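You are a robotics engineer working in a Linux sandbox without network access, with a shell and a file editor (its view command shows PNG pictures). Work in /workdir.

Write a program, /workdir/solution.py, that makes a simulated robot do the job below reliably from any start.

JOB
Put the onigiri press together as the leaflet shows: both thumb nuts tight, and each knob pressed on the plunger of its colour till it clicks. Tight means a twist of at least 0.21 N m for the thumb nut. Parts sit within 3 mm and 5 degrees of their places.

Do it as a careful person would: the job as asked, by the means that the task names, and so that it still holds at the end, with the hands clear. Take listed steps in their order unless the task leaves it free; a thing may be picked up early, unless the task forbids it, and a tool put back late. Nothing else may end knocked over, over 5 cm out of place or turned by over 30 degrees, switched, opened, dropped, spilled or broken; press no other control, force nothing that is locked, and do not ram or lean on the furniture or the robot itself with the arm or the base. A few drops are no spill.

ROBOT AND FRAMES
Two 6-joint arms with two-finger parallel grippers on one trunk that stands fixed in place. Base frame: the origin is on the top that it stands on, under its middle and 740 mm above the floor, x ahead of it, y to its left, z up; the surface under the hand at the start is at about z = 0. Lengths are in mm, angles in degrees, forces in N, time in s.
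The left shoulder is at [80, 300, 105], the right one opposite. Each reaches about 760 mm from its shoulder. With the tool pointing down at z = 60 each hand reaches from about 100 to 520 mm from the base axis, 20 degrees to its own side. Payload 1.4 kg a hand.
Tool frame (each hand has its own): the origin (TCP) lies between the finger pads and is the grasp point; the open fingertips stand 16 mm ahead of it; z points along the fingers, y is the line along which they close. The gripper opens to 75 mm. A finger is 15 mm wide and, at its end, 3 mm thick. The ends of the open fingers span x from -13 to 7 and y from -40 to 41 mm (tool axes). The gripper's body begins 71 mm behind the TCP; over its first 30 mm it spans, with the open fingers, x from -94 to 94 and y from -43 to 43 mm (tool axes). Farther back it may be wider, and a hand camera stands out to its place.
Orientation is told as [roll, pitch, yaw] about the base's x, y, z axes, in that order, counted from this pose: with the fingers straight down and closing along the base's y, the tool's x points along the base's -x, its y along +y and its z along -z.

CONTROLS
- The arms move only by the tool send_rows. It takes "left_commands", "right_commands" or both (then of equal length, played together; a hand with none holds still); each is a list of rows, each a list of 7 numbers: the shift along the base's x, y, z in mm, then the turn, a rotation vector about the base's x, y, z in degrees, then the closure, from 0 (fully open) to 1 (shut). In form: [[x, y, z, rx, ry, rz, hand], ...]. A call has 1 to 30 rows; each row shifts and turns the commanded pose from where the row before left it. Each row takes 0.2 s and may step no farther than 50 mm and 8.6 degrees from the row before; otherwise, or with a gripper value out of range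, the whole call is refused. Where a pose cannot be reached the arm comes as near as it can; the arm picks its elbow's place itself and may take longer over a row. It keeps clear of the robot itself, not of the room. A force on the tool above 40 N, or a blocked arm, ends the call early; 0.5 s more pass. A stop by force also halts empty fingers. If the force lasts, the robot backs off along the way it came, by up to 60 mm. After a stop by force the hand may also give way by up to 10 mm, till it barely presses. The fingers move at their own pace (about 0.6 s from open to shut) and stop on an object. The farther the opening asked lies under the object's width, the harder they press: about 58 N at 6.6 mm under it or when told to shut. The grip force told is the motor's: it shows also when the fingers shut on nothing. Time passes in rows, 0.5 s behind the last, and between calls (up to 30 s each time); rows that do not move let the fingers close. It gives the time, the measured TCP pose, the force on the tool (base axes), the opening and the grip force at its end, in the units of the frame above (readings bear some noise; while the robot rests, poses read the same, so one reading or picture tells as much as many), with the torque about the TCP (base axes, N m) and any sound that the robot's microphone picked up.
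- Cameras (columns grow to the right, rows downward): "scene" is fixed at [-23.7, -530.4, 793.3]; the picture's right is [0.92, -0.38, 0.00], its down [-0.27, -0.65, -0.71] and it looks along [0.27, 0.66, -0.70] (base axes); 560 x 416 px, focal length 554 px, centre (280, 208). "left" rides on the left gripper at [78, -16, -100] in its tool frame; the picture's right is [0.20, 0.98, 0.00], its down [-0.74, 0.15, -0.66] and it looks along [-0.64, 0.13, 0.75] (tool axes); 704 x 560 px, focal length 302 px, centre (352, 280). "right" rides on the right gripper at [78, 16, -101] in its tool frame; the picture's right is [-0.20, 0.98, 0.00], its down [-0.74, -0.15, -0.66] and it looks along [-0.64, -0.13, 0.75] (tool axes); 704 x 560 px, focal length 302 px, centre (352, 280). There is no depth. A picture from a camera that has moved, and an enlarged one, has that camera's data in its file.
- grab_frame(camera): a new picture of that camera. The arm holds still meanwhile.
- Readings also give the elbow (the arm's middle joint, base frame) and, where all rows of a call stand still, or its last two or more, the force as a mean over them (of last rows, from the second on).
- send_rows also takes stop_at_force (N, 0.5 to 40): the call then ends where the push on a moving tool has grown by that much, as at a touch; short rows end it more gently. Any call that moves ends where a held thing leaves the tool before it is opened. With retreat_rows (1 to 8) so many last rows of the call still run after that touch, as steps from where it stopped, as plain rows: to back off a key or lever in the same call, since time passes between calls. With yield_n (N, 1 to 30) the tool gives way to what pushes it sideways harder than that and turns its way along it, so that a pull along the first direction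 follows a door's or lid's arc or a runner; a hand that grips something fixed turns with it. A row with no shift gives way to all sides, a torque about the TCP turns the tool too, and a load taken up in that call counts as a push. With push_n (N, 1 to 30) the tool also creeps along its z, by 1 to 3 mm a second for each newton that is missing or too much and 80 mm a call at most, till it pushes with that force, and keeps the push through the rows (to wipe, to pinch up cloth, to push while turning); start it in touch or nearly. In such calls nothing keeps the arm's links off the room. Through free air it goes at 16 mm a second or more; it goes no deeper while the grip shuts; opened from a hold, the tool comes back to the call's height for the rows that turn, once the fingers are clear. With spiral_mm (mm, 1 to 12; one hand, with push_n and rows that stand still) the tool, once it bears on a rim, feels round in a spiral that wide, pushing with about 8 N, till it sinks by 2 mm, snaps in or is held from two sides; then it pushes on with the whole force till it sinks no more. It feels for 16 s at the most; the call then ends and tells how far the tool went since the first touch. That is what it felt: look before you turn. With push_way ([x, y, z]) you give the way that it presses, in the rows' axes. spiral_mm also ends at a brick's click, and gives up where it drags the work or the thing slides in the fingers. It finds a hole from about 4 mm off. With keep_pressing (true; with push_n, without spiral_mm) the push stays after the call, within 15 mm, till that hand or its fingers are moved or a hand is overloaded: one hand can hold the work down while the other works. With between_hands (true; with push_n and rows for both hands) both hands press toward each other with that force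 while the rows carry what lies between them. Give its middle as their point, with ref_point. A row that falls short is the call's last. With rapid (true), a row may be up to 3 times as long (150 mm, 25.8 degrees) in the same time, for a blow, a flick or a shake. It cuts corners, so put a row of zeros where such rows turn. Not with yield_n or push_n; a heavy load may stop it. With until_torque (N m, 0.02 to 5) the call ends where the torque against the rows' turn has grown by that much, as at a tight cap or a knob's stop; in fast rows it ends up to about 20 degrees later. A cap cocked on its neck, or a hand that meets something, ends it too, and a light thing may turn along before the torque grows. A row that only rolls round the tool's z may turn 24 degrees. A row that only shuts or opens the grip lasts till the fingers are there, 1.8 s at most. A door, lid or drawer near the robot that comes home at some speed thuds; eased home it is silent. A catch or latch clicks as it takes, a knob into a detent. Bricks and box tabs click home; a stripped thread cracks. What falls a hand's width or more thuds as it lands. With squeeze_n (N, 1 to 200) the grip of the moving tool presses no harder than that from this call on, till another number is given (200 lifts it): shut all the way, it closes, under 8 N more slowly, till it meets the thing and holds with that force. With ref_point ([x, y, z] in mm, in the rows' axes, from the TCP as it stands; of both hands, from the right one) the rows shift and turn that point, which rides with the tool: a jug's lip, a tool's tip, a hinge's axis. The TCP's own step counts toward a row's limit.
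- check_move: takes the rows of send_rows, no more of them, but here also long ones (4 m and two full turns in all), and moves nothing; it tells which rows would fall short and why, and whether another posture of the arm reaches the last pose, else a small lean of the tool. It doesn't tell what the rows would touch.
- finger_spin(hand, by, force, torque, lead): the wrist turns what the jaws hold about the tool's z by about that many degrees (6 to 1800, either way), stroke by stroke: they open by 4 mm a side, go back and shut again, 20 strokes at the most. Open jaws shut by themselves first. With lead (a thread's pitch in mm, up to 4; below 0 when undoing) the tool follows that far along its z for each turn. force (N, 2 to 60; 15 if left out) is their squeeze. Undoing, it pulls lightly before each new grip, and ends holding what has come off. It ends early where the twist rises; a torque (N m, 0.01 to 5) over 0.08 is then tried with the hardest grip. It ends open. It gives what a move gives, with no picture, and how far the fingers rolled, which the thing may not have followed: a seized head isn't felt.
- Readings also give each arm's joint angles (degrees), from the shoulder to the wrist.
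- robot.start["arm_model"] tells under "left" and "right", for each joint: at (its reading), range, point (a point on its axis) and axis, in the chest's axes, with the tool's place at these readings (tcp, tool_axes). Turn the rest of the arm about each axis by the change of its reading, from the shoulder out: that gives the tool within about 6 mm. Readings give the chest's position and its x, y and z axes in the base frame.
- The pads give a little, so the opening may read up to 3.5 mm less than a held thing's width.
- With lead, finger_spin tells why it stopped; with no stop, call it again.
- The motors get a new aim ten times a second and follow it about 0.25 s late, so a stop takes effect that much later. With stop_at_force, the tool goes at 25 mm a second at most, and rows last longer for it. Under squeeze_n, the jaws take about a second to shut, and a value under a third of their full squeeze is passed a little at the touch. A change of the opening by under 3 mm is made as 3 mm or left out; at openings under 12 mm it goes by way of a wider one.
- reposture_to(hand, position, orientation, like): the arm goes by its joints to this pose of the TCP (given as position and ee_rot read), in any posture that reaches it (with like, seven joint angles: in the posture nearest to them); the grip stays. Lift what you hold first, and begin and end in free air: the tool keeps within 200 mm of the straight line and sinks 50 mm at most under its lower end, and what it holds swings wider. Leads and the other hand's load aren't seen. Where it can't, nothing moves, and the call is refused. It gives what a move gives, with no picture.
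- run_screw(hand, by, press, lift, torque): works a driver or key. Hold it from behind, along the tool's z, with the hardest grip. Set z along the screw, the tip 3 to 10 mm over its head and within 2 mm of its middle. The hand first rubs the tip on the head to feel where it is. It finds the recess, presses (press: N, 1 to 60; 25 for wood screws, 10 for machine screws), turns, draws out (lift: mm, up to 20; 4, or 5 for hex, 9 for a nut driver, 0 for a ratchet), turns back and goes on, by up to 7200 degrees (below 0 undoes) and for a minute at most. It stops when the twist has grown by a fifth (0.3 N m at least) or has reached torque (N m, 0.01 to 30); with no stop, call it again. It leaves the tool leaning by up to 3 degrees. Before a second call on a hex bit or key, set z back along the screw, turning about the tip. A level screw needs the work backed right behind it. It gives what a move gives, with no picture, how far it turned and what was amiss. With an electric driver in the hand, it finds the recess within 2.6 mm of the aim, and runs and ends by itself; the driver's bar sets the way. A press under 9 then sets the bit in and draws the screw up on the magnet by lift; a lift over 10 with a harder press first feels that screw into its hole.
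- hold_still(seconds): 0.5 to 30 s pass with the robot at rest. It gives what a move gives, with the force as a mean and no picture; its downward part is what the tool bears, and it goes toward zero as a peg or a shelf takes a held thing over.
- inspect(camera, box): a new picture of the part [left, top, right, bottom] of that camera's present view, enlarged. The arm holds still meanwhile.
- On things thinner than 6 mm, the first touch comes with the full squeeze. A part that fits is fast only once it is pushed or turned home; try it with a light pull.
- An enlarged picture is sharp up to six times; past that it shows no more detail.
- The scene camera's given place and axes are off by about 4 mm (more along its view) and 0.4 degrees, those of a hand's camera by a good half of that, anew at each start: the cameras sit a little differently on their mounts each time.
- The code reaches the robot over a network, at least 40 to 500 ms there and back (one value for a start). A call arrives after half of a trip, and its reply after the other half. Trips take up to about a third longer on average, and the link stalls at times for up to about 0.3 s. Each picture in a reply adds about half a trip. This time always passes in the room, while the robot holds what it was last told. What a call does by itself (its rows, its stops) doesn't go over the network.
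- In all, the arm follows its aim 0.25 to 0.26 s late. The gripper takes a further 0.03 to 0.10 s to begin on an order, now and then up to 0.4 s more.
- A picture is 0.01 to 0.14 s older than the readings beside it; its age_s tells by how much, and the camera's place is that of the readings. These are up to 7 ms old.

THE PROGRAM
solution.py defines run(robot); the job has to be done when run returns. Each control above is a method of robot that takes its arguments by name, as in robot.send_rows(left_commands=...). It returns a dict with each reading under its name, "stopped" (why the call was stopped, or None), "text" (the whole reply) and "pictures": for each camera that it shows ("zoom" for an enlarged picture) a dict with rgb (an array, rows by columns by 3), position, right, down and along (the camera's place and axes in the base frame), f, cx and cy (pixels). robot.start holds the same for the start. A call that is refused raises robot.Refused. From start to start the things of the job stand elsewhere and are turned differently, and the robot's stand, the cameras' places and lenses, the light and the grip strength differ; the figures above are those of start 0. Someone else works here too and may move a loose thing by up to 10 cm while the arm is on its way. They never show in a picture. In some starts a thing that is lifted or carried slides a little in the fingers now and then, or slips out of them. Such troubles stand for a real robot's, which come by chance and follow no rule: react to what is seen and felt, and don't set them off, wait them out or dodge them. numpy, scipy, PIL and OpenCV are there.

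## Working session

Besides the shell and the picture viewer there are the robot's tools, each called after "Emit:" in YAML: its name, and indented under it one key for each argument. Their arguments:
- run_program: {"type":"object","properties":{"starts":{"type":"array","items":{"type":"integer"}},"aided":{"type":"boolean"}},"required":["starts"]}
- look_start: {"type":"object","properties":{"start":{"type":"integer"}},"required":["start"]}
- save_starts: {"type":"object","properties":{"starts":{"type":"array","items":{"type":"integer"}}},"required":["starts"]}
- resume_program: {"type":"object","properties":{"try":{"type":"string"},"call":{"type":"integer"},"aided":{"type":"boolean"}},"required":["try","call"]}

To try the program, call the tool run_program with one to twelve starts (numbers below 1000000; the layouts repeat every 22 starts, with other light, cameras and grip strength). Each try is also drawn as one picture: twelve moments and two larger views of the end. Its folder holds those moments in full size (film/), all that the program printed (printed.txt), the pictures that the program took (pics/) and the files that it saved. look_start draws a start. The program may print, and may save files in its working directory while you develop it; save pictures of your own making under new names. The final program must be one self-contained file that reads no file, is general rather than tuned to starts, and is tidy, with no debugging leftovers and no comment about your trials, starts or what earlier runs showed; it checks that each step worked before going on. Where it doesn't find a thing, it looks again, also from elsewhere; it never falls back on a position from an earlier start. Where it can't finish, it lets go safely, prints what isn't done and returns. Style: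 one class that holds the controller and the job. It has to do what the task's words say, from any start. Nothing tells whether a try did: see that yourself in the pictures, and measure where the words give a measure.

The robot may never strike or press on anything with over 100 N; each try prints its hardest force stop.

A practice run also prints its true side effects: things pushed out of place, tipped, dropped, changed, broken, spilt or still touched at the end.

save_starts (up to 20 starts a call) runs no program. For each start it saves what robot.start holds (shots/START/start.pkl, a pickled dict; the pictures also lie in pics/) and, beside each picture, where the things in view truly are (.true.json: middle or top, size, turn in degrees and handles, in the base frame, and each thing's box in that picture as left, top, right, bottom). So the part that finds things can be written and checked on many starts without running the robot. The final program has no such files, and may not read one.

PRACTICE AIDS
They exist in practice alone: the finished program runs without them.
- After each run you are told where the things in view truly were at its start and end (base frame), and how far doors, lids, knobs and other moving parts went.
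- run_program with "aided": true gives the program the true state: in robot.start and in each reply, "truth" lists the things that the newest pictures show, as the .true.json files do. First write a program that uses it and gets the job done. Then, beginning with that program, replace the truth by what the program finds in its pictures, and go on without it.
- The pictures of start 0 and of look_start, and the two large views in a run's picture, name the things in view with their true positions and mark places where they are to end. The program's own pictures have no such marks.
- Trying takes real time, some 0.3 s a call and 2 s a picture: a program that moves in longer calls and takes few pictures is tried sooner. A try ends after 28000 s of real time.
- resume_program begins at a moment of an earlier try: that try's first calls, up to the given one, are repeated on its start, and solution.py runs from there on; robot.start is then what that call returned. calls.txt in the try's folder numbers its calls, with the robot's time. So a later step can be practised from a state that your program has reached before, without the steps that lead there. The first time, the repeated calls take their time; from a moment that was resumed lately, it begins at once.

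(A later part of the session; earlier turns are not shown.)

```bash
cd /workdir && cat s/c_vision.py s/d_arm.py s/e_room.py
```

```text
# ---------------------------------------------------------------- pictures

def make_view(picture):
    """A picture with its lens and the pose of its camera as the motors read it."""
    axes = Rotation.from_matrix(np.stack([picture[key] for key in ('right', 'down', 'along')], 1))
    return Record(rgb=np.asarray(picture['rgb']), f=picture['f'], cache={},
                  centre=np.array([picture['cx'], picture['cy']], float),
                  read=frame(picture['position'], axes.as_matrix()))


def shrunk(view, factor):
    if factor == 1:
        return view
    if factor not in view.cache:
        rgb = cv2.resize(view.rgb, None, fx=1 / factor, fy=1 / factor, interpolation=cv2.INTER_AREA)
        view.cache[factor] = Record(rgb=rgb, f=view.f / factor, centre=view.centre / factor, cache={})
    return view.cache[factor]


def pixels(view, points):
    return points[..., :2] / np.maximum(points[..., 2:], 1) * view.f + view.centre


def in_picture(view, points, border=3):
    spots = pixels(view, points)
    size = np.array(view.rgb.shape[1::-1])
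    return (points[:, 2] > 20) & (spots > border).all(1) & (spots < size - border).all(1)


def hidden(points, faces):
    """Which points lie behind one of the triangles, all in the camera's axes."""
    normal = np.cross(faces[:, 1] - faces[:, 0], faces[:, 2] - faces[:, 0])
    offset = (normal * faces[:, 0]).sum(1)
    front = offset < -1e-6
    faces, normal = faces[front], normal[front] / offset[front, None]
    points = np.float32(points - 0.4 * unit(points))
    behind = points @ np.float32(normal.T) > 1
    for i in range(3):
        behind &= points @ np.float32(np.cross(faces[:, i], faces[:, (i + 1) % 3]).T) <= 0
    return behind.any(1)


def edge_points(view, mesh, pose, cover):
    """Points along the visible edges, their normals in the picture, which are mere creases, and their share."""
    ends = place(pose, mesh.edges[:, :2])
    normals = mesh.edges[:, 2:] @ pose[:3, :3].T
    facing = (normals * ends.sum(1)[:, None]).sum(2) < 0
    crease = facing.all(1) & ((normals[:, 0] * normals[:, 1]).sum(1) < 0.82)
    drawn = np.flatnonzero(((facing[:, 0] != facing[:, 1]) | crease) & (ends[:, :, 2] > 20).all(1))
    spans = np.diff(pixels(view, ends[drawn]), axis=1)[:, 0]
    reach = np.r_[0, np.cumsum(length(spans))]
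    marks = np.arange(2, reach[-1], max(4, reach[-1] / 900))
    which = np.searchsorted(reach, marks) - 1
    along = ((marks - reach[which]) / length(spans)[which])[:, None]
    points = mesh.edges[drawn[which], 0] * (1 - along) + mesh.edges[drawn[which], 1] * along
    seen = place(pose, points)
    own = ~hidden(seen, place(pose, mesh.faces))
    shown = own & in_picture(view, seen)
    shown[shown] = ~hidden(seen[shown], cover)
    share = (seen[shown, 2] ** 2).sum() / max((seen[own, 2] ** 2).sum(), 1)
    return points[shown], unit(spans[which[shown], ::-1] * [1, -1]), crease[drawn[which[shown]]], share


def edge_strength(view, spots, normals):
    """The change of colour across each normal, at a row of spots for each."""
    if 'slopes' not in view.cache:
        lab = cv2.cvtColor(np.float32(view.rgb) / 255, cv2.COLOR_RGB2Lab) * np.float32([0.7, 1, 1])
        lab = cv2.GaussianBlur(lab, (0, 0), 0.8)
        view.cache['slopes'] = cv2.Sobel(lab, -1, 1, 0) / 8, cv2.Sobel(lab, -1, 0, 1) / 8
    across, down = [cv2.remap(slope, np.float32(spots - 0.5), None, cv2.INTER_LINEAR)
                    for slope in view.cache['slopes']]
    return length(across * normals[:, None, :1] + down * normals[:, None, 1:])


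def best_shift(view, spots, normals, radius):
    """The shift in the picture that lays the spots on edges best."""
    steps = np.arange(-int(radius), int(radius) + 1)
    shifts = np.stack(np.meshgrid(steps, steps), -1).reshape(-1, 2)
    score = np.tanh(edge_strength(view, spots[:, None] + shifts, normals) / 4).mean(0)
    return shifts[np.argmax(score - 0.04 * (length(shifts) / radius) ** 2)]


def nearest_edges(view, spots, normals, radius):
    """How far along its normal each spot lies from an edge, and how clear that edge is."""
    steps = np.arange(-radius - 1, radius + 1.1, 0.5)
    rows = spots[:, None] + steps[:, None] * normals[:, None]
    sideways = (normals[:, ::-1] * [1, -1])[:, None]
    strength = np.mean([edge_strength(view, rows + side * sideways, normals)
                        for side in (-1.5, 0, 1.5)], 0)
    before, here, after = strength[:, :-2], strength[:, 1:-1], strength[:, 2:]
    peak = (here >= before) & (here > after)
    best = np.argmax(peak * np.tanh(here / 6) * np.exp(-0.7 * (steps[1:-1] / radius) ** 2), 1)
    pick = np.arange(len(best)), best
    bend = np.minimum(before[pick] - 2 * here[pick] + after[pick], -1e-6)
    between = 0.25 * (before[pick] - after[pick]) / bend * peak[pick]
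    return steps[best + 1] + between, np.tanh(here[pick] / 4) ** 2 * peak[pick]


def fit_edges(view, mesh, guess, spread, cover):
    """Lays a mesh on the picture's edges, from a guess of its pose with this covariance.

    Gives the pose in the camera's axes, the picture's own evidence as an information matrix and
    vector about the guess, the share of edges in view and the share of those that were found.
    """
    middle = mesh.edges[:, 0].mean(0)
    moves = adjoint(frame(-middle))[:3]
    doubt = 2.5 * np.sqrt(np.linalg.eigvalsh(moves @ spread @ moves.T)[-1])
    doubt *= view.f / max(length(place(guess, middle)), 60)
    coarse = 4 if doubt > 40 else 2 if doubt > 16 else 1
    rounds = [(factor, radius) for factor in (4, 2) if factor <= coarse for radius in (6, 4)]
    rounds += [(1, radius) for radius in ((5, 3, 2, 2) if rounds else (6, 4, 3, 2, 2))]
    prior, pose = np.linalg.inv(spread + 1e-6 * np.eye(6)), guess
    for number, (factor, radius) in enumerate(rounds):
        small = shrunk(view, factor)
        points, normals, creases, share = edge_points(small, mesh, pose, cover)
        if len(points) < 10:
            return None
        goals = pixels(small, place(pose, points))
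        if number == 0 and doubt > 3:
            goals = goals + best_shift(small, goals[::2], normals[::2], min(doubt / factor, 22))
        misses, clarity = nearest_edges(small, goals, normals, radius)
        goals = goals + misses[:, None] * normals
        for step in range(4):
            seen = place(pose, points)
            errors = ((goals - pixels(small, seen)) * normals).sum(1)
            slope = np.c_[normals, -(normals * seen[:, :2]).sum(1) / seen[:, 2]] * small.f / seen[:, 2:]
            slope = slope @ pose[:3, :3]
            slope = np.c_[slope, np.radians(np.cross(points, slope))]
            weights = clarity / (1 + (4 * (errors if step else misses) / radius) ** 2) / 4
            information = slope.T @ (slope * weights[:, None])
            offset = gap(guess, pose)
            pull = slope.T @ (weights * errors)
            pose = pose @ twisted(np.linalg.solve(information + prior, pull - prior @ offset))
    found, counts = np.sqrt(clarity) * (abs(errors) < 1.2), np.where(creases, 0.35, 1)
    thirds = [np.average(found[third], weights=counts[third])
              for third in np.array_split(np.argsort(points[:, 0]), 3)]
    return Record(pose=pose, information=information, pull=pull + information @ offset, share=share,
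                  quality=0.7 * np.mean(thirds) + 0.3 * min(thirds), points=points, errors=errors)


def paint_maps(view):
    """For each paint, how much every pixel looks like it, from 0 to 1."""
    if 'paints' not in view.cache:
        smooth = cv2.GaussianBlur(np.float32(view.rgb) / 255, (0, 0), 1)
        hue, rich, bright = cv2.split(cv2.cvtColor(smooth, cv2.COLOR_RGB2HSV))
        hue = np.where(hue > 270, hue - 360, hue)

        def ramp(values, *marks):
            return np.float32(np.interp(values, marks, (0, 1, 1, 0)[:len(marks)]))

        lit = ramp(bright, 0.06, 0.14)
        view.cache['paints'] = {
            'red': ramp(hue, -40, -25, 8, 16) * ramp(rich, 0.12, 0.25) * lit,
            'pink': ramp(hue, -75, -55, -6, 4) * ramp(rich, 0.05, 0.14) * lit,
            'yellow': ramp(hue + 25 * np.minimum(rich, 0.9), 48, 56, 85, 95) * ramp(rich, 0.2, 0.4) * lit,
            'green': ramp(hue, 65, 85, 150, 170) * ramp(rich, 0.08, 0.2) * lit,
            'wood': ramp(hue, 24, 42, 52, 62) * ramp(rich, 0.1, 0.2, 0.62, 0.75) * lit,
            'grey': 1 - ramp(rich * (bright + 0.1), 0.1, 0.2) * lit,
        }
        view.cache['paints']['grey'] *= 1 - ramp(bright, 0.7, 0.85)
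    return view.cache['paints']


def fill(canvas, triangles, value=1):
    for corners in np.int32(np.clip(triangles, -2000, 4000) * 4):
        cv2.fillConvexPoly(canvas, corners, int(value), shift=2)
    return canvas


def silhouette(view, faces):
    """The pixels that triangles in the camera's axes cover."""
    faces = faces[(faces[:, :, 2] > 5).all(1)]
    return fill(np.zeros(view.rgb.shape[:2], np.uint8), pixels(view, faces) - 0.5)


def colour_match(view, mesh, pose, cover):
    """How well the picture shows the mesh's paints on its visible faces."""
    painted = mesh.paint != ''
    faces, paints = place(pose, mesh.faces[painted]), mesh.paint[painted]
    sizes = -(np.cross(faces[:, 1] - faces[:, 0], faces[:, 2] - faces[:, 0]) * unit(faces.mean(1))).sum(1)
    random = np.random.default_rng(0)
    which = random.choice(len(faces), 300, p=np.maximum(sizes, 0) / np.maximum(sizes, 0).sum())
    points = (faces[which] * random.dirichlet((1, 1, 1), 300)[:, :, None]).sum(1)
    shown = in_picture(view, points) & ~hidden(points, np.concatenate([cover, place(pose, mesh.faces)]))
    spots, maps = pixels(view, points[shown]).astype(int), paint_maps(view)
    values = [maps[paint][row, column] for paint, (column, row) in zip(paints[which[shown]], spots)]
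    return np.mean(values) if values else 0.0


def candidates(view, camera, part, rest, blocked, count=3):
    """Poses on the table at which the part, resting that way, would explain the picture's colours.

    The picture is mapped onto a level plane through the part, where its template is slid and turned.
    """
    scale, eye = 4 if part.kind in ('base', 'bar') else 2, camera[:3, 3]
    painted = ~np.isin(part.mesh.paint, ['', 'grey'] if part.kind == 'plate' else [''])
    faces, paints = place(rest, part.mesh.faces[painted]), part.mesh.paint[painted]
    radius, level = length(faces[..., :2]).max(), min(faces[..., 2].max(), 20)
    corner, size = np.array([-80.0, -320.0]), (760 // scale, 1160 // scale)
    lens = np.array([[view.f, 0, view.centre[0] - 0.5], [0, view.f, view.centre[1] - 0.5], [0, 0, 1]])
    mapping = lens @ camera[:3, :3].T @ np.c_[scale * np.eye(3)[:, :2], np.r_[corner, level] - eye]

    def from_above(image):
        return cv2.warpPerspective(np.float32(image), mapping, size,
                                   flags=cv2.INTER_LINEAR | cv2.WARP_INVERSE_MAP)

    columns, rows = np.meshgrid(np.arange(size[0]), np.arange(size[1]))
    depth = mapping[2, 0] * columns + mapping[2, 1] * rows + mapping[2, 2]
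    free = from_above(blocked == 0) * (depth > 40) * (depth < 600)
    maps = {paint: from_above(paint_maps(view)[paint]) * free for paint in dict.fromkeys(paints)}
    if part.kind in ('base', 'bar'):
        windows = [cv2.boundingRect(np.uint8(free > 0.5))]
    else:
        central = maps[paints[len(paints) // 2]]
        blobs = cv2.morphologyEx(np.uint8(central > 0.5), cv2.MORPH_OPEN, np.ones((2, 2)))
        windows = [blob[:4] for blob in cv2.connectedComponentsWithStats(blobs)[2][1:] if blob[4] > 90]
    period = part.period if lean(rest) < 1 or lean(rest) > 179 else 360
    yaws = np.arange(0, period or 1, 4 if radius > 100 else 8 if radius > 60 else 15)
    found = []
    for left, top, width, height in windows:
        if min(width, height) < 5:
            continue
        middle = corner + scale * np.array([left + width / 2, top + height / 2])
        centre = faces[..., 2].mean()
        anchor = eye[:2] + (middle - eye[:2]) * (eye[2] - centre) / (eye[2] - level)
        for yaw in yaws:
            points = place(flat(*anchor, yaw=yaw), faces) - eye
            stretch = (level - eye[2]) / np.minimum(points[..., 2:], -30)
            spots = (eye[:2] + points[..., :2] * stretch - middle) / scale
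            half = np.int32(abs(spots).max((0, 1))) + 5
            labels = np.zeros(2 * half[::-1] + 1, np.uint8)
            for label, paint in enumerate(maps, 1):
                fill(labels, spots[paints == paint] + half, label)
            low = np.maximum([left, top] - half, 0)
            crop = np.s_[low[1]:top + height + half[1], low[0]:left + width + half[0]]

            def total(image, template):
                return cv2.filter2D(np.float32(image[crop]), -1, np.float32(template) / template.sum(),
                                    borderType=cv2.BORDER_CONSTANT)

            score = 0
            for label, paint in enumerate(maps, 1):
                inside = np.uint8(labels == label)
                around = cv2.dilate(inside, np.ones((16 // scale + 1,) * 2)) - inside
                shown = total(free, inside)
                score += (total(maps[paint], inside) / np.maximum(shown, 0.6)
                          - total(maps[paint], around) / np.maximum(total(free, around), 0.5))
            _, best, _, spot = cv2.minMaxLoc(score / len(maps))
            moved = (corner + scale * (low + spot) - middle) * (eye[2] - centre) / (eye[2] - level)
            found.append((best, anchor + moved, yaw))
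    chosen = []
    for score, spot, yaw in sorted(found, key=lambda entry: -entry[0]):
        alike = [length(spot - other) < 25 and abs((yaw - turn + period / 2) % (period or 1) - period / 2) < 25
                 for _, other, turn in chosen]
        if score > (0.25 if part.kind == 'bar' else 0.5) and len(chosen) < count and not any(alike):
            chosen.append((score, spot, yaw))
    return [(score, flat(*spot, yaw=yaw) @ rest) for score, spot, yaw in chosen]


# ---------------------------------------------------------------- the left arm

ARM_FOOT = np.array([60.0, 300.0, 0.0])
SHOULDER_AT = np.array([20.0, 105.0])
UPPER_ARM, FOREARM, FOREARM_BEND, WRIST = 264.0, 252.2, 13.76, 74.0
TCP_FROM_WRIST = np.array([44.0, 0.0, 166.3])
ARM_JOINTS = [0, 1, 3, 4, 5, 6]
STIFFNESS = np.array([80.0, 80.0, 80.0, 8.0, 8.0, 6.0])  # N m per radian

# What the readings miss: joint offsets, the sag of three joints, a twist of the arm's foot, and a
# twist of the tool that holds only near the present posture.
OFFSETS, SAG, FOOT, LOCAL = slice(0, 6), slice(6, 9), slice(9, 15), slice(15, 21)
ERROR_MEAN = np.r_[np.zeros(6), 0.06, 0.0, 0.37, 0, 0, -1, 0, -0.9, 0, np.zeros(6)]
ERROR_SPREAD = np.r_[0.4, 0.8, 1.2, 1.5, 1.2, 2.2, 0.06, 0.15, 0.25, 5, 2.5, 2.5, 0.2, 0.3, 0.1,
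                     [0.5] * 3, [0.2] * 3]


def link_ends(joints):
    """The elbow, the forearm's end and the wrist as (reach, height), for joint angles (..., 6)."""
    upper = joints[..., 1]
    slopes = np.radians([upper, upper + joints[..., 2] - FOREARM_BEND, joints[..., 1:4].sum(-1)])
    links = [size * np.stack([np.sin(slope), np.cos(slope)], -1)
             for size, slope in zip((UPPER_ARM, FOREARM, WRIST), slopes)]
    return SHOULDER_AT + np.cumsum(links, 0)


def tool_poses(joints):
    """The tool's poses for joint angles (n, 6)."""
    swing = Rotation.from_euler('z', -joints[:, :1], degrees=True)
    angles = np.c_[joints[:, 1:4].sum(1) - 180, joints[:, 4] - 90, joints[:, 5]]
    poses = np.tile(np.eye(4), (len(joints), 1, 1))
    poses[:, :3, :3] = (swing * Rotation.from_euler('YXZ', angles, degrees=True)).as_matrix() @ DOWN
    reach, height = link_ends(joints)[2].T
    poses[:, :3, 3] = (ARM_FOOT + swing.apply(np.c_[reach, 0 * reach, height])
                       + poses[:, :3, :3] @ TCP_FROM_WRIST)
    return poses


def joint_angles(poses):
    """The joint angles for tool poses (n, 4, 4), elbow up; NaN where the arm is too short."""
    wrist = poses[:, :3, 3] - poses[:, :3, :3] @ TCP_FROM_WRIST - ARM_FOOT
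    swing = -np.arctan2(wrist[:, 1], wrist[:, 0])
    hand = Rotation.from_euler('z', swing[:, None]).as_matrix() @ poses[:, :3, :3] @ DOWN
    pitch = np.pi + np.arctan2(hand[:, 0, 2], hand[:, 2, 2])
    tilt = np.pi / 2 - np.arcsin(np.clip(hand[:, 1, 2], -1, 1))
    roll = np.arctan2(hand[:, 1, 0], hand[:, 1, 1])
    reach = length(wrist[:, :2]) - SHOULDER_AT[0] - WRIST * np.sin(pitch)
    height = wrist[:, 2] - SHOULDER_AT[1] - WRIST * np.cos(pitch)
    cosine = (reach ** 2 + height ** 2 - UPPER_ARM ** 2 - FOREARM ** 2) / (2 * UPPER_ARM * FOREARM)
    bend = np.arccos(np.where(abs(cosine) < 0.99, cosine, np.nan))
    upper = np.arctan2(reach, height) - np.arctan2(FOREARM * np.sin(bend), UPPER_ARM + FOREARM * cosine)
    elbow = bend + np.radians(FOREARM_BEND)
    return np.degrees(np.c_[swing, upper, elbow, pitch - upper - elbow, tilt, roll])


def joint_errors(joints, errors):
    """How far the true joint angles lie from the readings: offsets, and sag under the arm's weight."""
    elbow, forearm, wrist = link_ends(joints)[..., 0]
    tool = tool_poses(joints)
    hand = length(place(inverse(frame(ARM_FOOT)), (tool @ [-40, 0, -100, 1])[:, :3])[:, :2])
    weights = np.array([13, 10, 7, 9])[:, None] / 1000
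    levers = np.array([(SHOULDER_AT[0] + elbow) / 2, (elbow + forearm) / 2, wrist, hand])
    torques = [(weights * (levers - pivot))[first:].sum(0)
               for first, pivot in enumerate((SHOULDER_AT[0], elbow, forearm))]
    deviation = np.tile(errors[OFFSETS], (len(joints), 1))
    deviation[:, 1:4] += np.transpose(torques) * errors[SAG]
    return deviation


def foot_error(errors):
    return frame(ARM_FOOT) @ twisted(errors[FOOT]) @ frame(-ARM_FOOT)


def true_poses(joints, errors):
    """Where the tool truly is when the motors read these joint angles."""
    return foot_error(errors) @ tool_poses(joints + joint_errors(joints, errors)) @ twisted(errors[LOCAL])


def motor_angles(poses, errors):
    """The readings of the joints at which the tool truly has these poses."""
    true = joint_angles(inverse(foot_error(errors)) @ np.asarray(poses) @ inverse(twisted(errors[LOCAL])))
    return true - joint_errors(np.nan_to_num(true), errors)


def yielding(joints, point, force):
    """How far the soft joints give way when a point of the tool presses down with this force."""
    heights = (tool_poses(joints + np.r_[np.zeros((1, 6)), 0.1 * np.eye(6)]) @ np.r_[point, 1])[:, 2]
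    levers = (heights[1:] - heights[0]) / np.radians(0.1) / 1000
    return np.degrees(force * levers / STIFFNESS)


# ---------------------------------------------------------------- room to move, and ways to grip

LEAFLET_LEAN = 36
ROBOT_BLOCKS = np.array([block(60, 300, 0, 60, 42), block(60, 300, 60, 300, 50), block(60, -300, 0, 400, 95),
                         block(0, 0, 0, 65, 54), block(0, 0, 65, 125, 42), block(-25, 0, 125, 220, 42),
                         block(-75, 0, 220, 400, 60)])

# For each kind: the height at which it is gripped, the point between the pads that goes there,
# and the shifts of the grip along the part.
GRIPS = {'plate': (6, (0, 0, 12), (0, -30, 30)), 'bar': (6, (0, 0, 12), (0, -32, 32, -63, 63)),
         'ring': (25, (-3, 0, 5), (0,)), 'plunger': (56, (-3, 0, 4), (0,)),
         'nut': (12, (-2, 0, 8), (0,)), 'knob': (21.5, (-2, 0, 5), (0,))}


def block_distances(points, blocks):
    """How far each point (..., 3) lies outside the nearest of the blocks."""
    beyond = abs(points[..., None, :] - blocks[:, :3]) - blocks[:, 3:6]
    level = beyond[..., :2]
    outside = np.stack([length(np.maximum(level, 0)) + np.minimum(level.max(-1), 0) - blocks[:, 6],
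                        beyond[..., 2]], -1)
    return (length(np.maximum(outside, 0)) + np.minimum(outside.max(-1), 0)).min(-1)


def gripper_balls(opening):
    """Balls (x, y, z, radius) that outline the gripper and its camera, in the tool's axes."""
    balls = []
    for z in (16, 11, 5, -2, -10, -20, -30, -40, -50):
        back, thick = np.interp(z, (-50, -6, 16), (-56, -21, -5.5)), np.interp(z, (-50, -6, 16), (24, 8, 3))
        balls += [(x, side * (opening / 2 + y), z, 0) for side in (-1, 1) for y in (0, thick)
                  for x in np.linspace(back, 6, 3 if z > -25 else 5)]
    wide = max(opening / 2 + 25, 43) - 8
    balls += [(x, y, z, 8) for x in np.linspace(-86, -2, 7) for y in np.linspace(-wide, wide, 7)
              for z in (-60, -92)]
    balls += [(80, -16, -101, 19), (50, -12, -118, 16), (20, -6, -125, 16),
              (-44, 0, -125, 40), (-44, 0, -170, 46)]
    return np.array(balls, float)


def part_balls(part):
    """The same for a part, in its own axes."""
    points = [part.corners[::max(len(part.corners) // 70, 1)]]
    for x, y, z, a, b, height, radius in part.blocks:
        levels = np.linspace(z - height, z + height, int(height // 6) + 2)
        around = circle(radius, 8) if radius else [(u, v) for u in np.linspace(-a, a, 23) for v in (-b, 0, b)]
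        points.append([(x + u, y + v, level) for u, v in around for level in levels])
    points = np.concatenate(points)
    return np.c_[points, np.zeros(len(points))]


def closing_lines(part):
    """The directions along which the part can be gripped: (angle, middle of the grip, width)."""
    if part.kind in ('plate', 'bar'):
        return [(angle, np.array([shift, 0.0]), 2 * part.blocks[0, 4])
                for angle in (90, 270) for shift in GRIPS[part.kind][2]]
    if part.kind == 'nut':
        return [(angle + 22.5, np.zeros(2), 28.7) for angle in range(0, 360, 45)]
    if part.kind != 'ring' or part.shape == 'round':
        width = {'ring': 50, 'plunger': 12, 'knob': 31.2}[part.kind]
        return [(angle, np.zeros(2), width) for angle in range(0, 360, 15)]
    lines, corners = [], np.array(lobes(part.shape))
    for angle in range(30, 360, 60) if part.shape == 'triangle' else (0, 40, 90, 140, 180, 220, 270, 320):
        way = polar(1, angle)
        ends = [corners[:, :2] @ (side * way) + corners[:, 2] + 4 for side in (1, -1)]
        rounded = int(np.sum(ends[1] > ends[1].max() - 1) == 1)
        touched = corners[ends[rounded].argmax(), :2]
        middle = touched + way * ((ends[0].max() - ends[1].max()) / 2 - touched @ way)
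        lines.append((angle, middle, ends[0].max() + ends[1].max()))
    return lines


def grips(part, tilts=range(-40, 45, 5)):
    """All ways to grip the part: the tool's pose in the part's axes, tilted about the closing line."""
    height, pads, _ = GRIPS[part.kind]
    ways = []
    for angle, middle, width in closing_lines(part):
        for tilt in tilts:
            jaws = flat(*middle, height, angle - 90)
            pose = jaws @ frame(turn=(0, -tilt, 0)) @ frame(turn=DOWN)
            lowest = min(place(pose @ frame(np.negative(pads)), [(6, 0, 16), (-5.5, 0, 16)])[:, 2])
            pose = flat(z=max(2.5 - lowest, 0)) @ pose @ frame(np.negative(pads))
            ways.append(Record(pose=pose, jaws=jaws, width=width, tilt=tilt,
                               cost=(tilt / (25 if tilt > 0 else 35)) ** 2 + length(middle) / 50))
    return ways
```

```bash
cd /workdir && cat s/f_belief.py s/g_motion.py
```

```text
# ---------------------------------------------------------------- the controller and the job

ON_TABLE = np.array([1, 1, 0.01, 0.01, 0.01, 1])
Trouble = RuntimeError


def read_pose(reply, hand='left'):
    turn = Rotation.from_euler('xyz', reply[hand + '_ee_rot'], degrees=True)
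    return frame(reply[hand + '_position'], turn.as_matrix() @ DOWN)


def closure_for(opening):
    return float(np.clip(1 - opening / 75.5, 0, 1))


def rows_through(poses, closure):
    """The robot's rows that lead from the first pose through the others."""
    return [[*map(float, (end - start)[:3, 3]), *map(float, rotation_vector(end[:3, :3] @ start[:3, :3].T)),
             closure] for start, end in zip(poses, poses[1:])]


class PressAssembler:
    """Finds the parts, keeps one Kalman filter over them and the arm's errors, and does the job."""

    def __init__(self, robot):
        self.robot, self.reply = robot, robot.start
        self.command, self.closure = read_pose(robot.start), 0.0
        self.limits = np.array(robot.start['arm_model']['left']['range'], float)[ARM_JOINTS]
        self.lens = make_view(robot.start['pictures']['left'])
        self.frame_size = np.array(self.lens.rgb.shape[1::-1], float)
        self.mount = inverse(self.command) @ self.lens.read
        self.leaflet, self.reached, self.visited = 520, 0, []
        self.width, self.snapped, self.work_area = 0, False, None
        self.parts = make_parts()
        self.base, self.plate, self.bar = [self.parts[name] for name in ('base', 'mould plate', 'guide bar')]
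        self.tool = Record(joints=joint_angles(self.command[None])[0])
        self.camera = Record(parent=self.tool, pose=self.mount)
        self.nodes = [self.camera, *self.parts.values()]
        self.errors = ERROR_MEAN.copy()
        for number, node in enumerate(self.nodes):
            node.slot = slice(len(self.errors) + 6 * number, len(self.errors) + 6 * number + 6)
        spread = np.r_[ERROR_SPREAD, [1.4] * 3, [0.13] * 3, np.zeros(6 * len(self.parts))]
        self.covariance = np.diag(spread ** 2)
        self.follow(self.command)

    # ------------------------------------------------------------ what is believed

    def follow(self, reading):
        """Takes in a new reading of the tool's pose."""
        joints = joint_angles(reading[None])
        kept = np.exp(-length(joints[0] - self.tool.joints) / 40)
        self.errors[LOCAL] *= kept
        self.covariance[LOCAL] *= kept
        self.covariance[:, LOCAL] *= kept
        self.covariance[LOCAL, LOCAL] += np.diag((1 - kept ** 2) * ERROR_SPREAD[LOCAL] ** 2)
        self.tool.joints, self.tool.reading = joints[0], reading
        self.tool.true = self.tool.slope = None

    def locate(self, node):
        """A node's true pose, and how that twists with the filter's state."""
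        slope = np.zeros((6, len(self.covariance)))
        if node is None:
            return np.eye(4), slope
        if node is self.tool:
            joints = node.joints[None]
            if node.true is None:
                node.true = true_poses(joints, self.errors)[0]
            if node.slope is None:
                for i, nudge in enumerate(0.01 * np.eye(len(self.errors))):
                    slope[:, i] = gap(node.true, true_poses(joints, self.errors + nudge)[0]) / 0.01
                node.slope = slope
            return node.true, node.slope
        pose, slope = self.locate(node.parent)
        slope = adjoint(inverse(node.pose)) @ slope
        slope[:, node.slot] += np.eye(6)
        return pose @ node.pose, slope

    def relate(self, origin, node):
        """The same in the axes of another node."""
        (start, start_slope), (end, end_slope) = self.locate(origin), self.locate(node)
        pose = inverse(start) @ end
        return pose, end_slope - adjoint(inverse(pose)) @ start_slope

    def where(self, node, origin=None):
        if origin is not None:
            return inverse(self.where(origin)) @ self.where(node)
        if node is self.tool:
            return self.locate(node)[0]
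        return node.pose if node.parent is None else self.where(node.parent) @ node.pose

    def learn(self, slope, information, pull):
        """The filter's update from evidence on one twist."""
        shared = self.covariance @ slope.T
        gain = shared @ np.linalg.inv(np.eye(6) + information @ slope @ shared)
        step = gain @ pull
        self.covariance -= gain @ information @ shared.T
        self.covariance = (self.covariance + self.covariance.T) / 2
        self.errors += step[:len(self.errors)]
        self.tool.true = None
        for node in self.nodes:
            if node.pose is not None:
                node.pose = node.pose @ twisted(step[node.slot])

    def spread_of(self, part, sizes):
        """The covariance of a part's twist, for doubts of these sizes along its parent's axes."""
        axes = adjoint(frame(turn=part.pose[:3, :3].T))
        return axes @ np.diag(np.square(sizes)) @ axes.T

    def loosen(self, part, sizes):
        self.covariance[part.slot, part.slot] += self.spread_of(part, sizes)

    def assume(self, part, parent, pose, sizes):
        """Forgets what was known of a part and takes it to be at this pose."""
        part.parent, part.pose = parent, pose
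        self.covariance[part.slot] = self.covariance[:, part.slot] = 0
        self.loosen(part, sizes)

    def attach(self, part, parent, sizes):
        """From now on the part moves with this parent."""
        change = np.eye(len(self.covariance))
        part.pose, change[part.slot] = self.relate(parent, part)
        part.parent = parent
        self.covariance = change @ self.covariance @ change.T
        self.loosen(part, sizes)

    def known(self):
        return [part for part in self.parts.values() if part.sure]

    # ------------------------------------------------------------ seeing

    def cover(self, part, middle):
        """The triangles that may hide a part with this middle, in the camera's axes."""
        faces = [place(inverse(self.camera.pose), gripper_faces(self.reply['left_opening']))]
        size = length(part.corners - part.middle).max()
        for other in self.known():
            if other is not part:
                pose = self.where(other, self.camera)
                centre, other_size = place(pose, other.middle), length(other.corners - other.middle).max()
                apart = length(unit(centre) - unit(middle))
                if apart < 1.3 * (size / length(middle) + other_size / length(centre)):
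                    faces.append(place(pose, other.mesh.faces))
        return np.concatenate(faces)

    def measure(self, view, part, slack):
        """Fits a part in the view, starting where it is believed to be, give or take the slack."""
        guess, slope = self.relate(self.camera, part)
        if in_picture(view, place(guess, part.corners)).mean() < 0.15:
            return None
        cover = self.cover(part, place(guess, part.middle))
        spread = slope @ self.covariance @ slope.T + self.spread_of(part, slack)
        fit = fit_edges(view, part.mesh, guess, spread, cover)
        if fit is None:
            return None
        fit.colour = colour_match(view, part.mesh, fit.pose, cover)
        enough = fit.share > 0.25 and len(fit.points) > 20
        fit.good = enough and fit.quality > 0.5 and fit.colour > 0.45
        fit.fair = fit.good or enough and fit.quality > 0.42 and fit.quality + fit.colour / 2 > 0.76
        middle = place(fit.pose, part.middle)
        ray = unit(middle) @ fit.pose[:3, :3]
        width = np.ptp(pixels(view, place(fit.pose, fit.points)), axis=0).mean()
        floor = np.diag([0.15 ** 2] * 6)
        floor[:3, :3] += np.outer(ray, ray) * (length(middle) * (0.002 + 0.6 / width)) ** 2
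        soften = np.linalg.inv(np.eye(6) + fit.information @ floor)
        fit.slope, fit.information, fit.pull = slope, soften @ fit.information, soften @ fit.pull
        return fit

    def accept(self, part, fit, slack):
        """Learns from a fit. If it is a surprise, the part has moved, and not the camera."""
        def surprise():
            spread = fit.slope @ self.covariance @ fit.slope.T
            weighed = np.linalg.solve(np.eye(6) + fit.information @ spread, fit.pull)
            return weighed @ spread @ weighed

        fit.surprise = surprise()
        if fit.surprise > 16:
            self.loosen(part, 3 * np.asarray(slack))
        self.learn(fit.slope, fit.information, fit.pull)

    def slacks(self, part):
        """How far a part usually shifts unseen, and how far after a mishap, along its parent's axes."""
        if part.parent is self.tool:
            return np.array([[1.5, 0.3, 1.5, 1, 3, 1], [5, 1, 5, 3, 12, 6]])
        if part.parent is self.base:
            return np.array([0.5 * ON_TABLE, [3, 3, 3, 4, 4, 6]])
        return np.array([2 * ON_TABLE, 8 * ON_TABLE])

    def track(self, view):
        """Refines all known parts from the view, marks those that are gone, and gives the fits."""
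        fits = {}
        for part in sorted(self.known(), key=lambda part: part.parent is self.tool):
            slack, wide = self.slacks(part)
            fit = self.measure(view, part, slack)
            if fit and fit.quality < 0.6 and fit.share > 0.4:
                other = self.measure(view, part, wide)
                if other and other.good and other.share > 0.4 and other.quality > max(fit.quality + 0.15, 0.65):
                    self.loosen(part, wide)
                    fit = other
            self.note(view, part, fit)
            if fit and fit.fair:
                self.accept(part, fit, slack)
                fits[part.name] = fit
            elif fit and fit.share > 0.7 and fit.pose[2, 3] < 400 and part.parent is None:
                if part is not self.base or fit.quality < 0.35:
                    part.sure, part.score = False, 0
        return fits

    def note(self, view, part, fit):
        pass

    def detect(self, view):
        """Searches the table in the view for the parts that are not known for sure."""
        for kinds in (['base'], ['plate'], ['bar'], ['ring', 'plunger', 'knob', 'nut']):
            wanted = [part for part in self.parts.values() if part.kind in kinds and not part.sure]
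            if not wanted:
                continue
            faces = [place(self.where(part, self.camera), part.mesh.faces) for part in self.known()]
            faces.append(place(inverse(self.camera.pose), gripper_faces(self.reply['left_opening'])))
            blocked = silhouette(view, np.concatenate(faces))
            finds = [find for part in {(part.kind, part.shape): part for part in wanted}.values()
                     for find in self.sightings(view, part, blocked)]
            for find in sorted(finds, key=lambda find: -find.score):
                def near(part):
                    return part.pose is not None and length((self.where(part) - find.pose)[:2, 3]) < 28

                twins = [part for part in wanted
                         if (part.kind, part.shape) == (find.part.kind, find.part.shape) and not part.sure]
                rivals = [part for part in self.parts.values() if near(part) and part.parent is None]
                if not twins or any(part.sure or part.score > find.score for part in rivals):
                    continue
                part = min(twins, key=lambda part: (not near(part), part.score))
                if find.score > part.score or find.sure:
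                    self.assume(part, None, find.pose, 4 * ON_TABLE)
                    part.score = find.score
                    fit = self.measure(view, part, 0 * ON_TABLE) if find.sure else None
                    if fit and fit.good:
                        self.loosen(part, 20 * ON_TABLE)
                        self.learn(fit.slope, fit.information, fit.pull)
                        part.sure = True

    def sightings(self, view, part, blocked):
        """The places on the table where the view shows this part, each with a score."""
        before, covariance = dict(vars(part)), self.covariance.copy()
        camera, finds = self.where(self.camera), []
        for contrast, pose in candidates(view, camera, part, np.eye(4), blocked):
            self.assume(part, None, pose, 5 * ON_TABLE)
            fit = self.measure(view, part, 0 * ON_TABLE)
            self.note(view, part, fit, contrast)
            if fit and fit.good:
                seen = place(camera @ fit.pose, part.middle) - camera[:3, 3]
                middle = camera[:3, 3] + seen * (place(pose, part.middle)[2] - camera[2, 3]) / seen[2]
                whole = fit.share > (0.5 if part.kind == 'base' else 0.88)
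                finds.append(Record(part=part, pose=flat(*middle[:2], yaw=heading(camera @ fit.pose)),
                                    score=(fit.quality + contrast) * (0.5 + 0.5 * fit.share),
                                    sure=whole and fit.quality > 0.66 and len(fit.points) > 45))
        vars(part).update(before)
        self.covariance = covariance
        return finds

    # ------------------------------------------------------------ planning

    def held(self):
        return next((part for part in self.parts.values() if part.parent is self.tool), None)

    def margins(self, joints):
        """How far each posture lies inside the joints' limits; below 0 it is out of reach."""
        room = np.minimum(joints - self.limits[:, 0], self.limits[:, 1] - joints).min(-1)
        return np.nan_to_num(room, nan=-90)

    def balls(self, opening=None):
        """The outline of the gripper with what it holds, in the tool's axes."""
        balls, part = gripper_balls(self.reply['left_opening'] if opening is None else opening), self.held()
        if part:
            load = part_balls(part)
            balls = np.r_[balls, np.c_[place(part.pose, load[:, :3]), load[:, 3]]]
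        return balls

    def clearances(self, poses, balls, ignore=()):
        """For each tool pose, the balls' distance from the things in the room and from the table."""
        poses = np.asarray(poses)
        points, radii = balls[:, :3] @ poses[:, :3, :3].transpose(0, 2, 1) + poses[:, None, :3, 3], balls[:, 3]
        slant = np.radians(LEAFLET_LEAN)
        distances = np.minimum(block_distances(points, ROBOT_BLOCKS),
                               (self.leaflet - points[..., 0]) * np.cos(slant) + points[..., 2] * np.sin(slant))
        for part in self.parts.values():
            if part.pose is not None and part.parent is not self.tool and not any(part is other for other in ignore):
                local = place(inverse(self.where(part)), points)
                near = (abs(local - part.middle) < abs(part.corners - part.middle).max(0) + 70).all(-1)
                distances[near] = np.minimum(distances[near], block_distances(local[near], part.blocks))
        return (distances - radii).min(1), (points[..., 2] - radii).min(1)

    def raised(self, pose, height, balls):
        """A posture above the pose with all balls over that height, leaning outward if it must."""
        outward = unit((pose[:3, 3] - ARM_FOOT) * [1, 1, 0])
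        options = []
        for slide, tilt in [(slide, tilt) for tilt in range(0, 64, 4) for slide in (0, -30, 30, 60)]:
            turned = frame(pose[:3, 3] + slide * outward, frame(turn=tilt * np.cross(outward, UP))[:3, :3] @ pose[:3, :3])
            lowest = (place(turned, balls[:, :3])[:, 2] - balls[:, 3]).min()
            options.append((tilt + abs(slide), flat(z=max(height - lowest, 0)) @ turned))
        options = [option for _, option in sorted(options, key=lambda option: option[0])]
        joints = motor_angles(options, self.errors)
        fine = (self.margins(joints) > 1.5) & (self.clearances(options, balls)[0] > 8)
        return joints[fine.argmax()] if fine.any() else None

    def leg(self, start, end):
        """Close postures from one to the other: straight up or down if one is over the other."""
        first, last = true_poses(np.array([start, end]), self.errors)
        if length((last - first)[:2, 3]) < 35 and abs(end[5] - start[5]) < 30:
            path = motor_angles([first] + straight(first, last, 6, 1.5), self.errors)
            if self.margins(path).min() > 0:
                return path
        return np.linspace(start, end, int(abs(end - start).max() / 1.5) + 2)

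    def route(self, goal):
        """Postures from the present one to the goal that pass over all that stands on the table."""
        balls, start = self.balls(), self.tool.joints
        ends = true_poses(np.array([start, goal]), self.errors)
        end_room, end_height = self.clearances(ends, balls)
        for height in (0, 105, 135, 165, 200, 240):
            corners = [start, *[self.raised(end, height, balls) for end in ends if height], goal]
            if any(corner is None for corner in corners):
                continue
            path = np.concatenate([self.leg(a, b) for a, b in zip(corners, corners[1:])])
            poses = true_poses(path, self.errors)
            room, above = self.clearances(poses, balls)
            sideways = length((poses[:, None, :2, 3] - ends[:, :2, 3]))
            turned = abs(path[:, None, 5] - [start[5], goal[5]])
            away = np.maximum(sideways + turned / 2 - 15, 0)
            need_room = np.minimum(18, (np.minimum(end_room - 2.5, 10) + 0.15 * away).min(1))
            need_height = np.minimum(98, (end_height - 3 + 0.8 * np.maximum(away - 25, 0)).min(1))
            if (room > need_room).all() and (above > need_height).all():
                return path
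        return None

    # ------------------------------------------------------------ moving

    def take(self, reply):
        """Takes in the readings of a reply."""
        self.reply = reply
        self.snapped |= any(word in str(reply.get('heard')) for word in ('snap', 'click'))
        self.follow(read_pose(reply))

    def send(self, readings, **options):
        """Commands these poses, one a row or more. Gives False if the robot stopped early."""
        readings = [pose for start, end in zip([self.command, *readings], readings)
                    for pose in straight(start, end, 48, 25 if options.get('rapid') else 8.5)]
        rows = rows_through([self.command, *readings], self.closure)
        for first in range(0, len(rows), 30):
            self.take(self.robot.send_rows(left_commands=rows[first:first + 30], **options))
            if self.reply['stopped']:
                self.command = self.tool.reading
                return False
            self.command = readings[min(first + 29, len(rows) - 1)]
        return True

    def move(self, readings, **options):
        """The same for a move through free air, which nothing should stop."""
        if not self.send(readings, **options):
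            raise Trouble('the arm was stopped: %s' % self.reply['stopped'])

    def allowed(self, poses):
        """Whether the robot, which keeps clear of itself, would go through these true poses."""
        rows = rows_through([self.command, *self.readings_for(poses)], self.closure)
        return 'fall short' not in self.robot.check_move(left_commands=rows)['text']

    def rows_along(self, path, shift=32, turn=7.5):
        """Poses a row apart along a dense path of postures, with a gentle start and end."""
        poses = np.concatenate([[self.command], tool_poses(path)[1:]])
        steps = [gap(a, b) for a, b in zip(poses, poses[1:])]
        progress = np.r_[0, np.cumsum([max(length(step[:3]) / shift, length(step[3:]) / turn, 1e-6) for step in steps])]
        count = int(progress[-1] + 2)
        paces = np.r_[0.5, np.ones(count - 2), 0.5]
        rows = []
        for mark in np.cumsum(paces) / paces.sum() * progress[-1]:
            i = min(np.searchsorted(progress, mark), len(steps)) - 1
            rows.append(poses[i] @ twisted(steps[i] * (mark - progress[i]) / (progress[i + 1] - progress[i])))
        return rows

    def travel(self, goal):
        """Goes to a posture through free air."""
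        path = self.route(goal) if self.margins(goal) > 0 else None
        if path is None:
            raise Trouble('no free way for the arm')
        self.move(self.rows_along(path))

    def readings_for(self, poses):
        joints = motor_angles(poses, self.errors)
        if self.margins(joints).min() < -0.5:
            raise Trouble('a pose is out of reach')
        return tool_poses(joints)

    def glide(self, goal, shift=12, **options):
        """Moves the tool straight to a true pose. Gives False if it was stopped."""
        return self.send(straight(self.command, self.readings_for([goal])[0], shift), **options)

    def settle(self, goal, tolerance=0.5):
        """Brings the tool onto a true pose close by, against the friction of its joints."""
        for _ in range(5):
            reading = self.readings_for([goal])[0]
            miss = gap(self.tool.reading, reading)
            if length(miss[:3]) < tolerance and length(miss[3:]) < 1.5 * tolerance:
                return
            self.move(straight(self.command, self.command @ twisted(0.8 * miss)))

    def open_to(self, opening):
        self.closure = closure_for(opening)
        self.send([self.command] * 2)

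    # ------------------------------------------------------------ looking

    def look(self, *parts):
        """Takes a picture, enlarged to these parts if any are named, and learns from it."""
        box = None
        if parts:
            points = np.concatenate([place(self.where(part, self.camera), part.corners) for part in parts])
            spots = np.clip(pixels(self.lens, points[points[:, 2] > 20]), 0, self.frame_size)
            low, high = (spots.min(0), spots.max(0)) if len(spots) else (0, self.frame_size)
            size = np.clip(((high - low + 50) / self.frame_size).max(), 0.3, 1) * self.frame_size
            corner = np.clip((low + high - size) / 2, 0, self.frame_size - size)
            if size[0] < 0.85 * self.frame_size[0]:
                box = [int(value) for value in (*corner, *(corner + size))]
        reply = self.robot.inspect(camera='left', box=box) if box else self.robot.grab_frame(camera='left')
        view = make_view(reply['pictures']['zoom' if box else 'left'])
        self.follow(view.read @ inverse(self.mount))
        fits = self.track(view)
        self.detect(view)
        return fits

    def in_view(self, joints, points):
        """For each posture and point, how well the camera would see it, from 0 to 1."""
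        cameras = true_poses(joints, self.errors) @ self.camera.pose
        rays = points - cameras[:, None, :3, 3]
        seen = rays @ cameras[:, :3, :3]
        covered = silhouette(self.lens, place(inverse(self.camera.pose), gripper_faces(self.reply['left_opening'])))
        if self.held():
            covered |= silhouette(self.lens, place(self.where(self.held(), self.camera), self.held().mesh.faces))
        room = cv2.distanceTransform(np.pad(1 - covered[1:-1, 1:-1], 1), cv2.DIST_L2, 3)
        room[420:] = 0
        spots = np.int32(np.clip(pixels(self.lens, seen), 0, self.frame_size - 1))
        free = room[spots[..., 1], spots[..., 0]] * seen[..., 2] / self.lens.f
        steep = -unit(rays)[..., 2]
        behind = np.min([block_distances(points - share * rays, ROBOT_BLOCKS) for share in (0.15, 0.3, 0.5)], 0)
        return (np.clip((free - 10) / 45, 0, 1) * np.clip((steep - 0.35) / 0.4, 0, 1)
                * np.clip((620 - length(rays)) / 220, 0, 1) * (behind > 10)), length(rays)

    def view_points(self, points, weights=None, close=False):
        """Goes to a posture from which the camera sees many of the points, and not the last one again."""
        random = np.random.default_rng(len(self.visited))
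        joints = random.uniform([-115, -50, 15, 30, 50, -110], [115, 60, 135, 86, 130, 110], (5000, 6))
        joints[:, 3] = np.minimum(random.uniform(150, 195, len(joints)) - joints[:, 1:3].sum(1), 85)
        joints = joints[(self.margins(joints) > 2) & (joints[:, 1:4].sum(1) > 145)]
        poses, balls = true_poses(joints, self.errors), self.balls()
        joints = joints[(poses[:, 2, :3] @ balls[:, :3].T + poses[:, 2, 3:] - balls[:, 3]).min(1) > 112]
        worth, distance = self.in_view(joints, points)
        worth = worth * (np.clip(1.3 - distance / 700, 0, 1) if close else 1)
        worth = np.average(worth, 1, weights)
        effort = abs((joints - self.tool.joints) * [1.5, 1, 1, 1, 1, 0.7]).max(1)
        worth = worth * (1 - effort / 500)
        for earlier in self.visited[-3:]:
            worth *= 0.6 + 0.4 * np.clip(abs(joints - earlier).max(1) / 30, 0, 1)
        for best in np.argsort(-worth)[:40]:
            room = self.clearances(true_poses(joints[[best]], self.errors), balls)[0][0]
            if room > 25 and self.route(joints[best]) is not None:
                self.visited.append(joints[best])
                return self.travel(joints[best])
        raise Trouble('no place to look from')

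    def survey(self, wanted):
        """Looks round until the wanted parts are found, first where they seem or were last seen to be."""
        grid = np.array([(x, y, 15) for x in range(20, 600, 45) for y in range(-260, 800, 45)], float)
        grid = grid[(length(grid - ARM_FOOT) < 660) & (block_distances(grid, ROBOT_BLOCKS) > 25)]
        unseen, checked = np.ones(len(grid)), {}
        for _ in range(24):
            missing = [part for part in wanted if not part.sure]
            if not missing:
                return True
            hinted = [part for part in missing if part.pose is not None and checked.get(part.name, 0) < 2]
            if hinted:
                part = min(hinted, key=lambda part: length((self.where(part) - self.where(self.tool))[:2, 3]))
                checked[part.name] = checked.get(part.name, 0) + 1
                part.score *= 0.5
                self.view_points(place(self.where(part), part.corners[::len(part.corners) // 8]), close=True)
            else:
                likely = np.ones(len(grid))
                if self.base.pose is not None:
                    likely += 4 * (abs(grid[:, 1] - self.base.pose[1, 3] + 40) < 300) * (grid[:, 0] < self.leaflet)
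                self.view_points(grid, unseen * likely)
            self.look()
            if hinted and not part.sure:
                self.look(part)
            unseen *= 1 - 0.9 * self.in_view(self.tool.joints[None], grid)[0][0] ** 2
            self.place_leaflet()
        return all(part.sure for part in wanted)

    def place_leaflet(self):
        """The leaflet stands behind all the parts."""
        if self.bar.sure:
            farthest = max(place(self.where(part), part.corners)[:, 0].max() for part in self.known())
            self.reached = max(self.reached, farthest)
            self.leaflet = self.reached + 10
```

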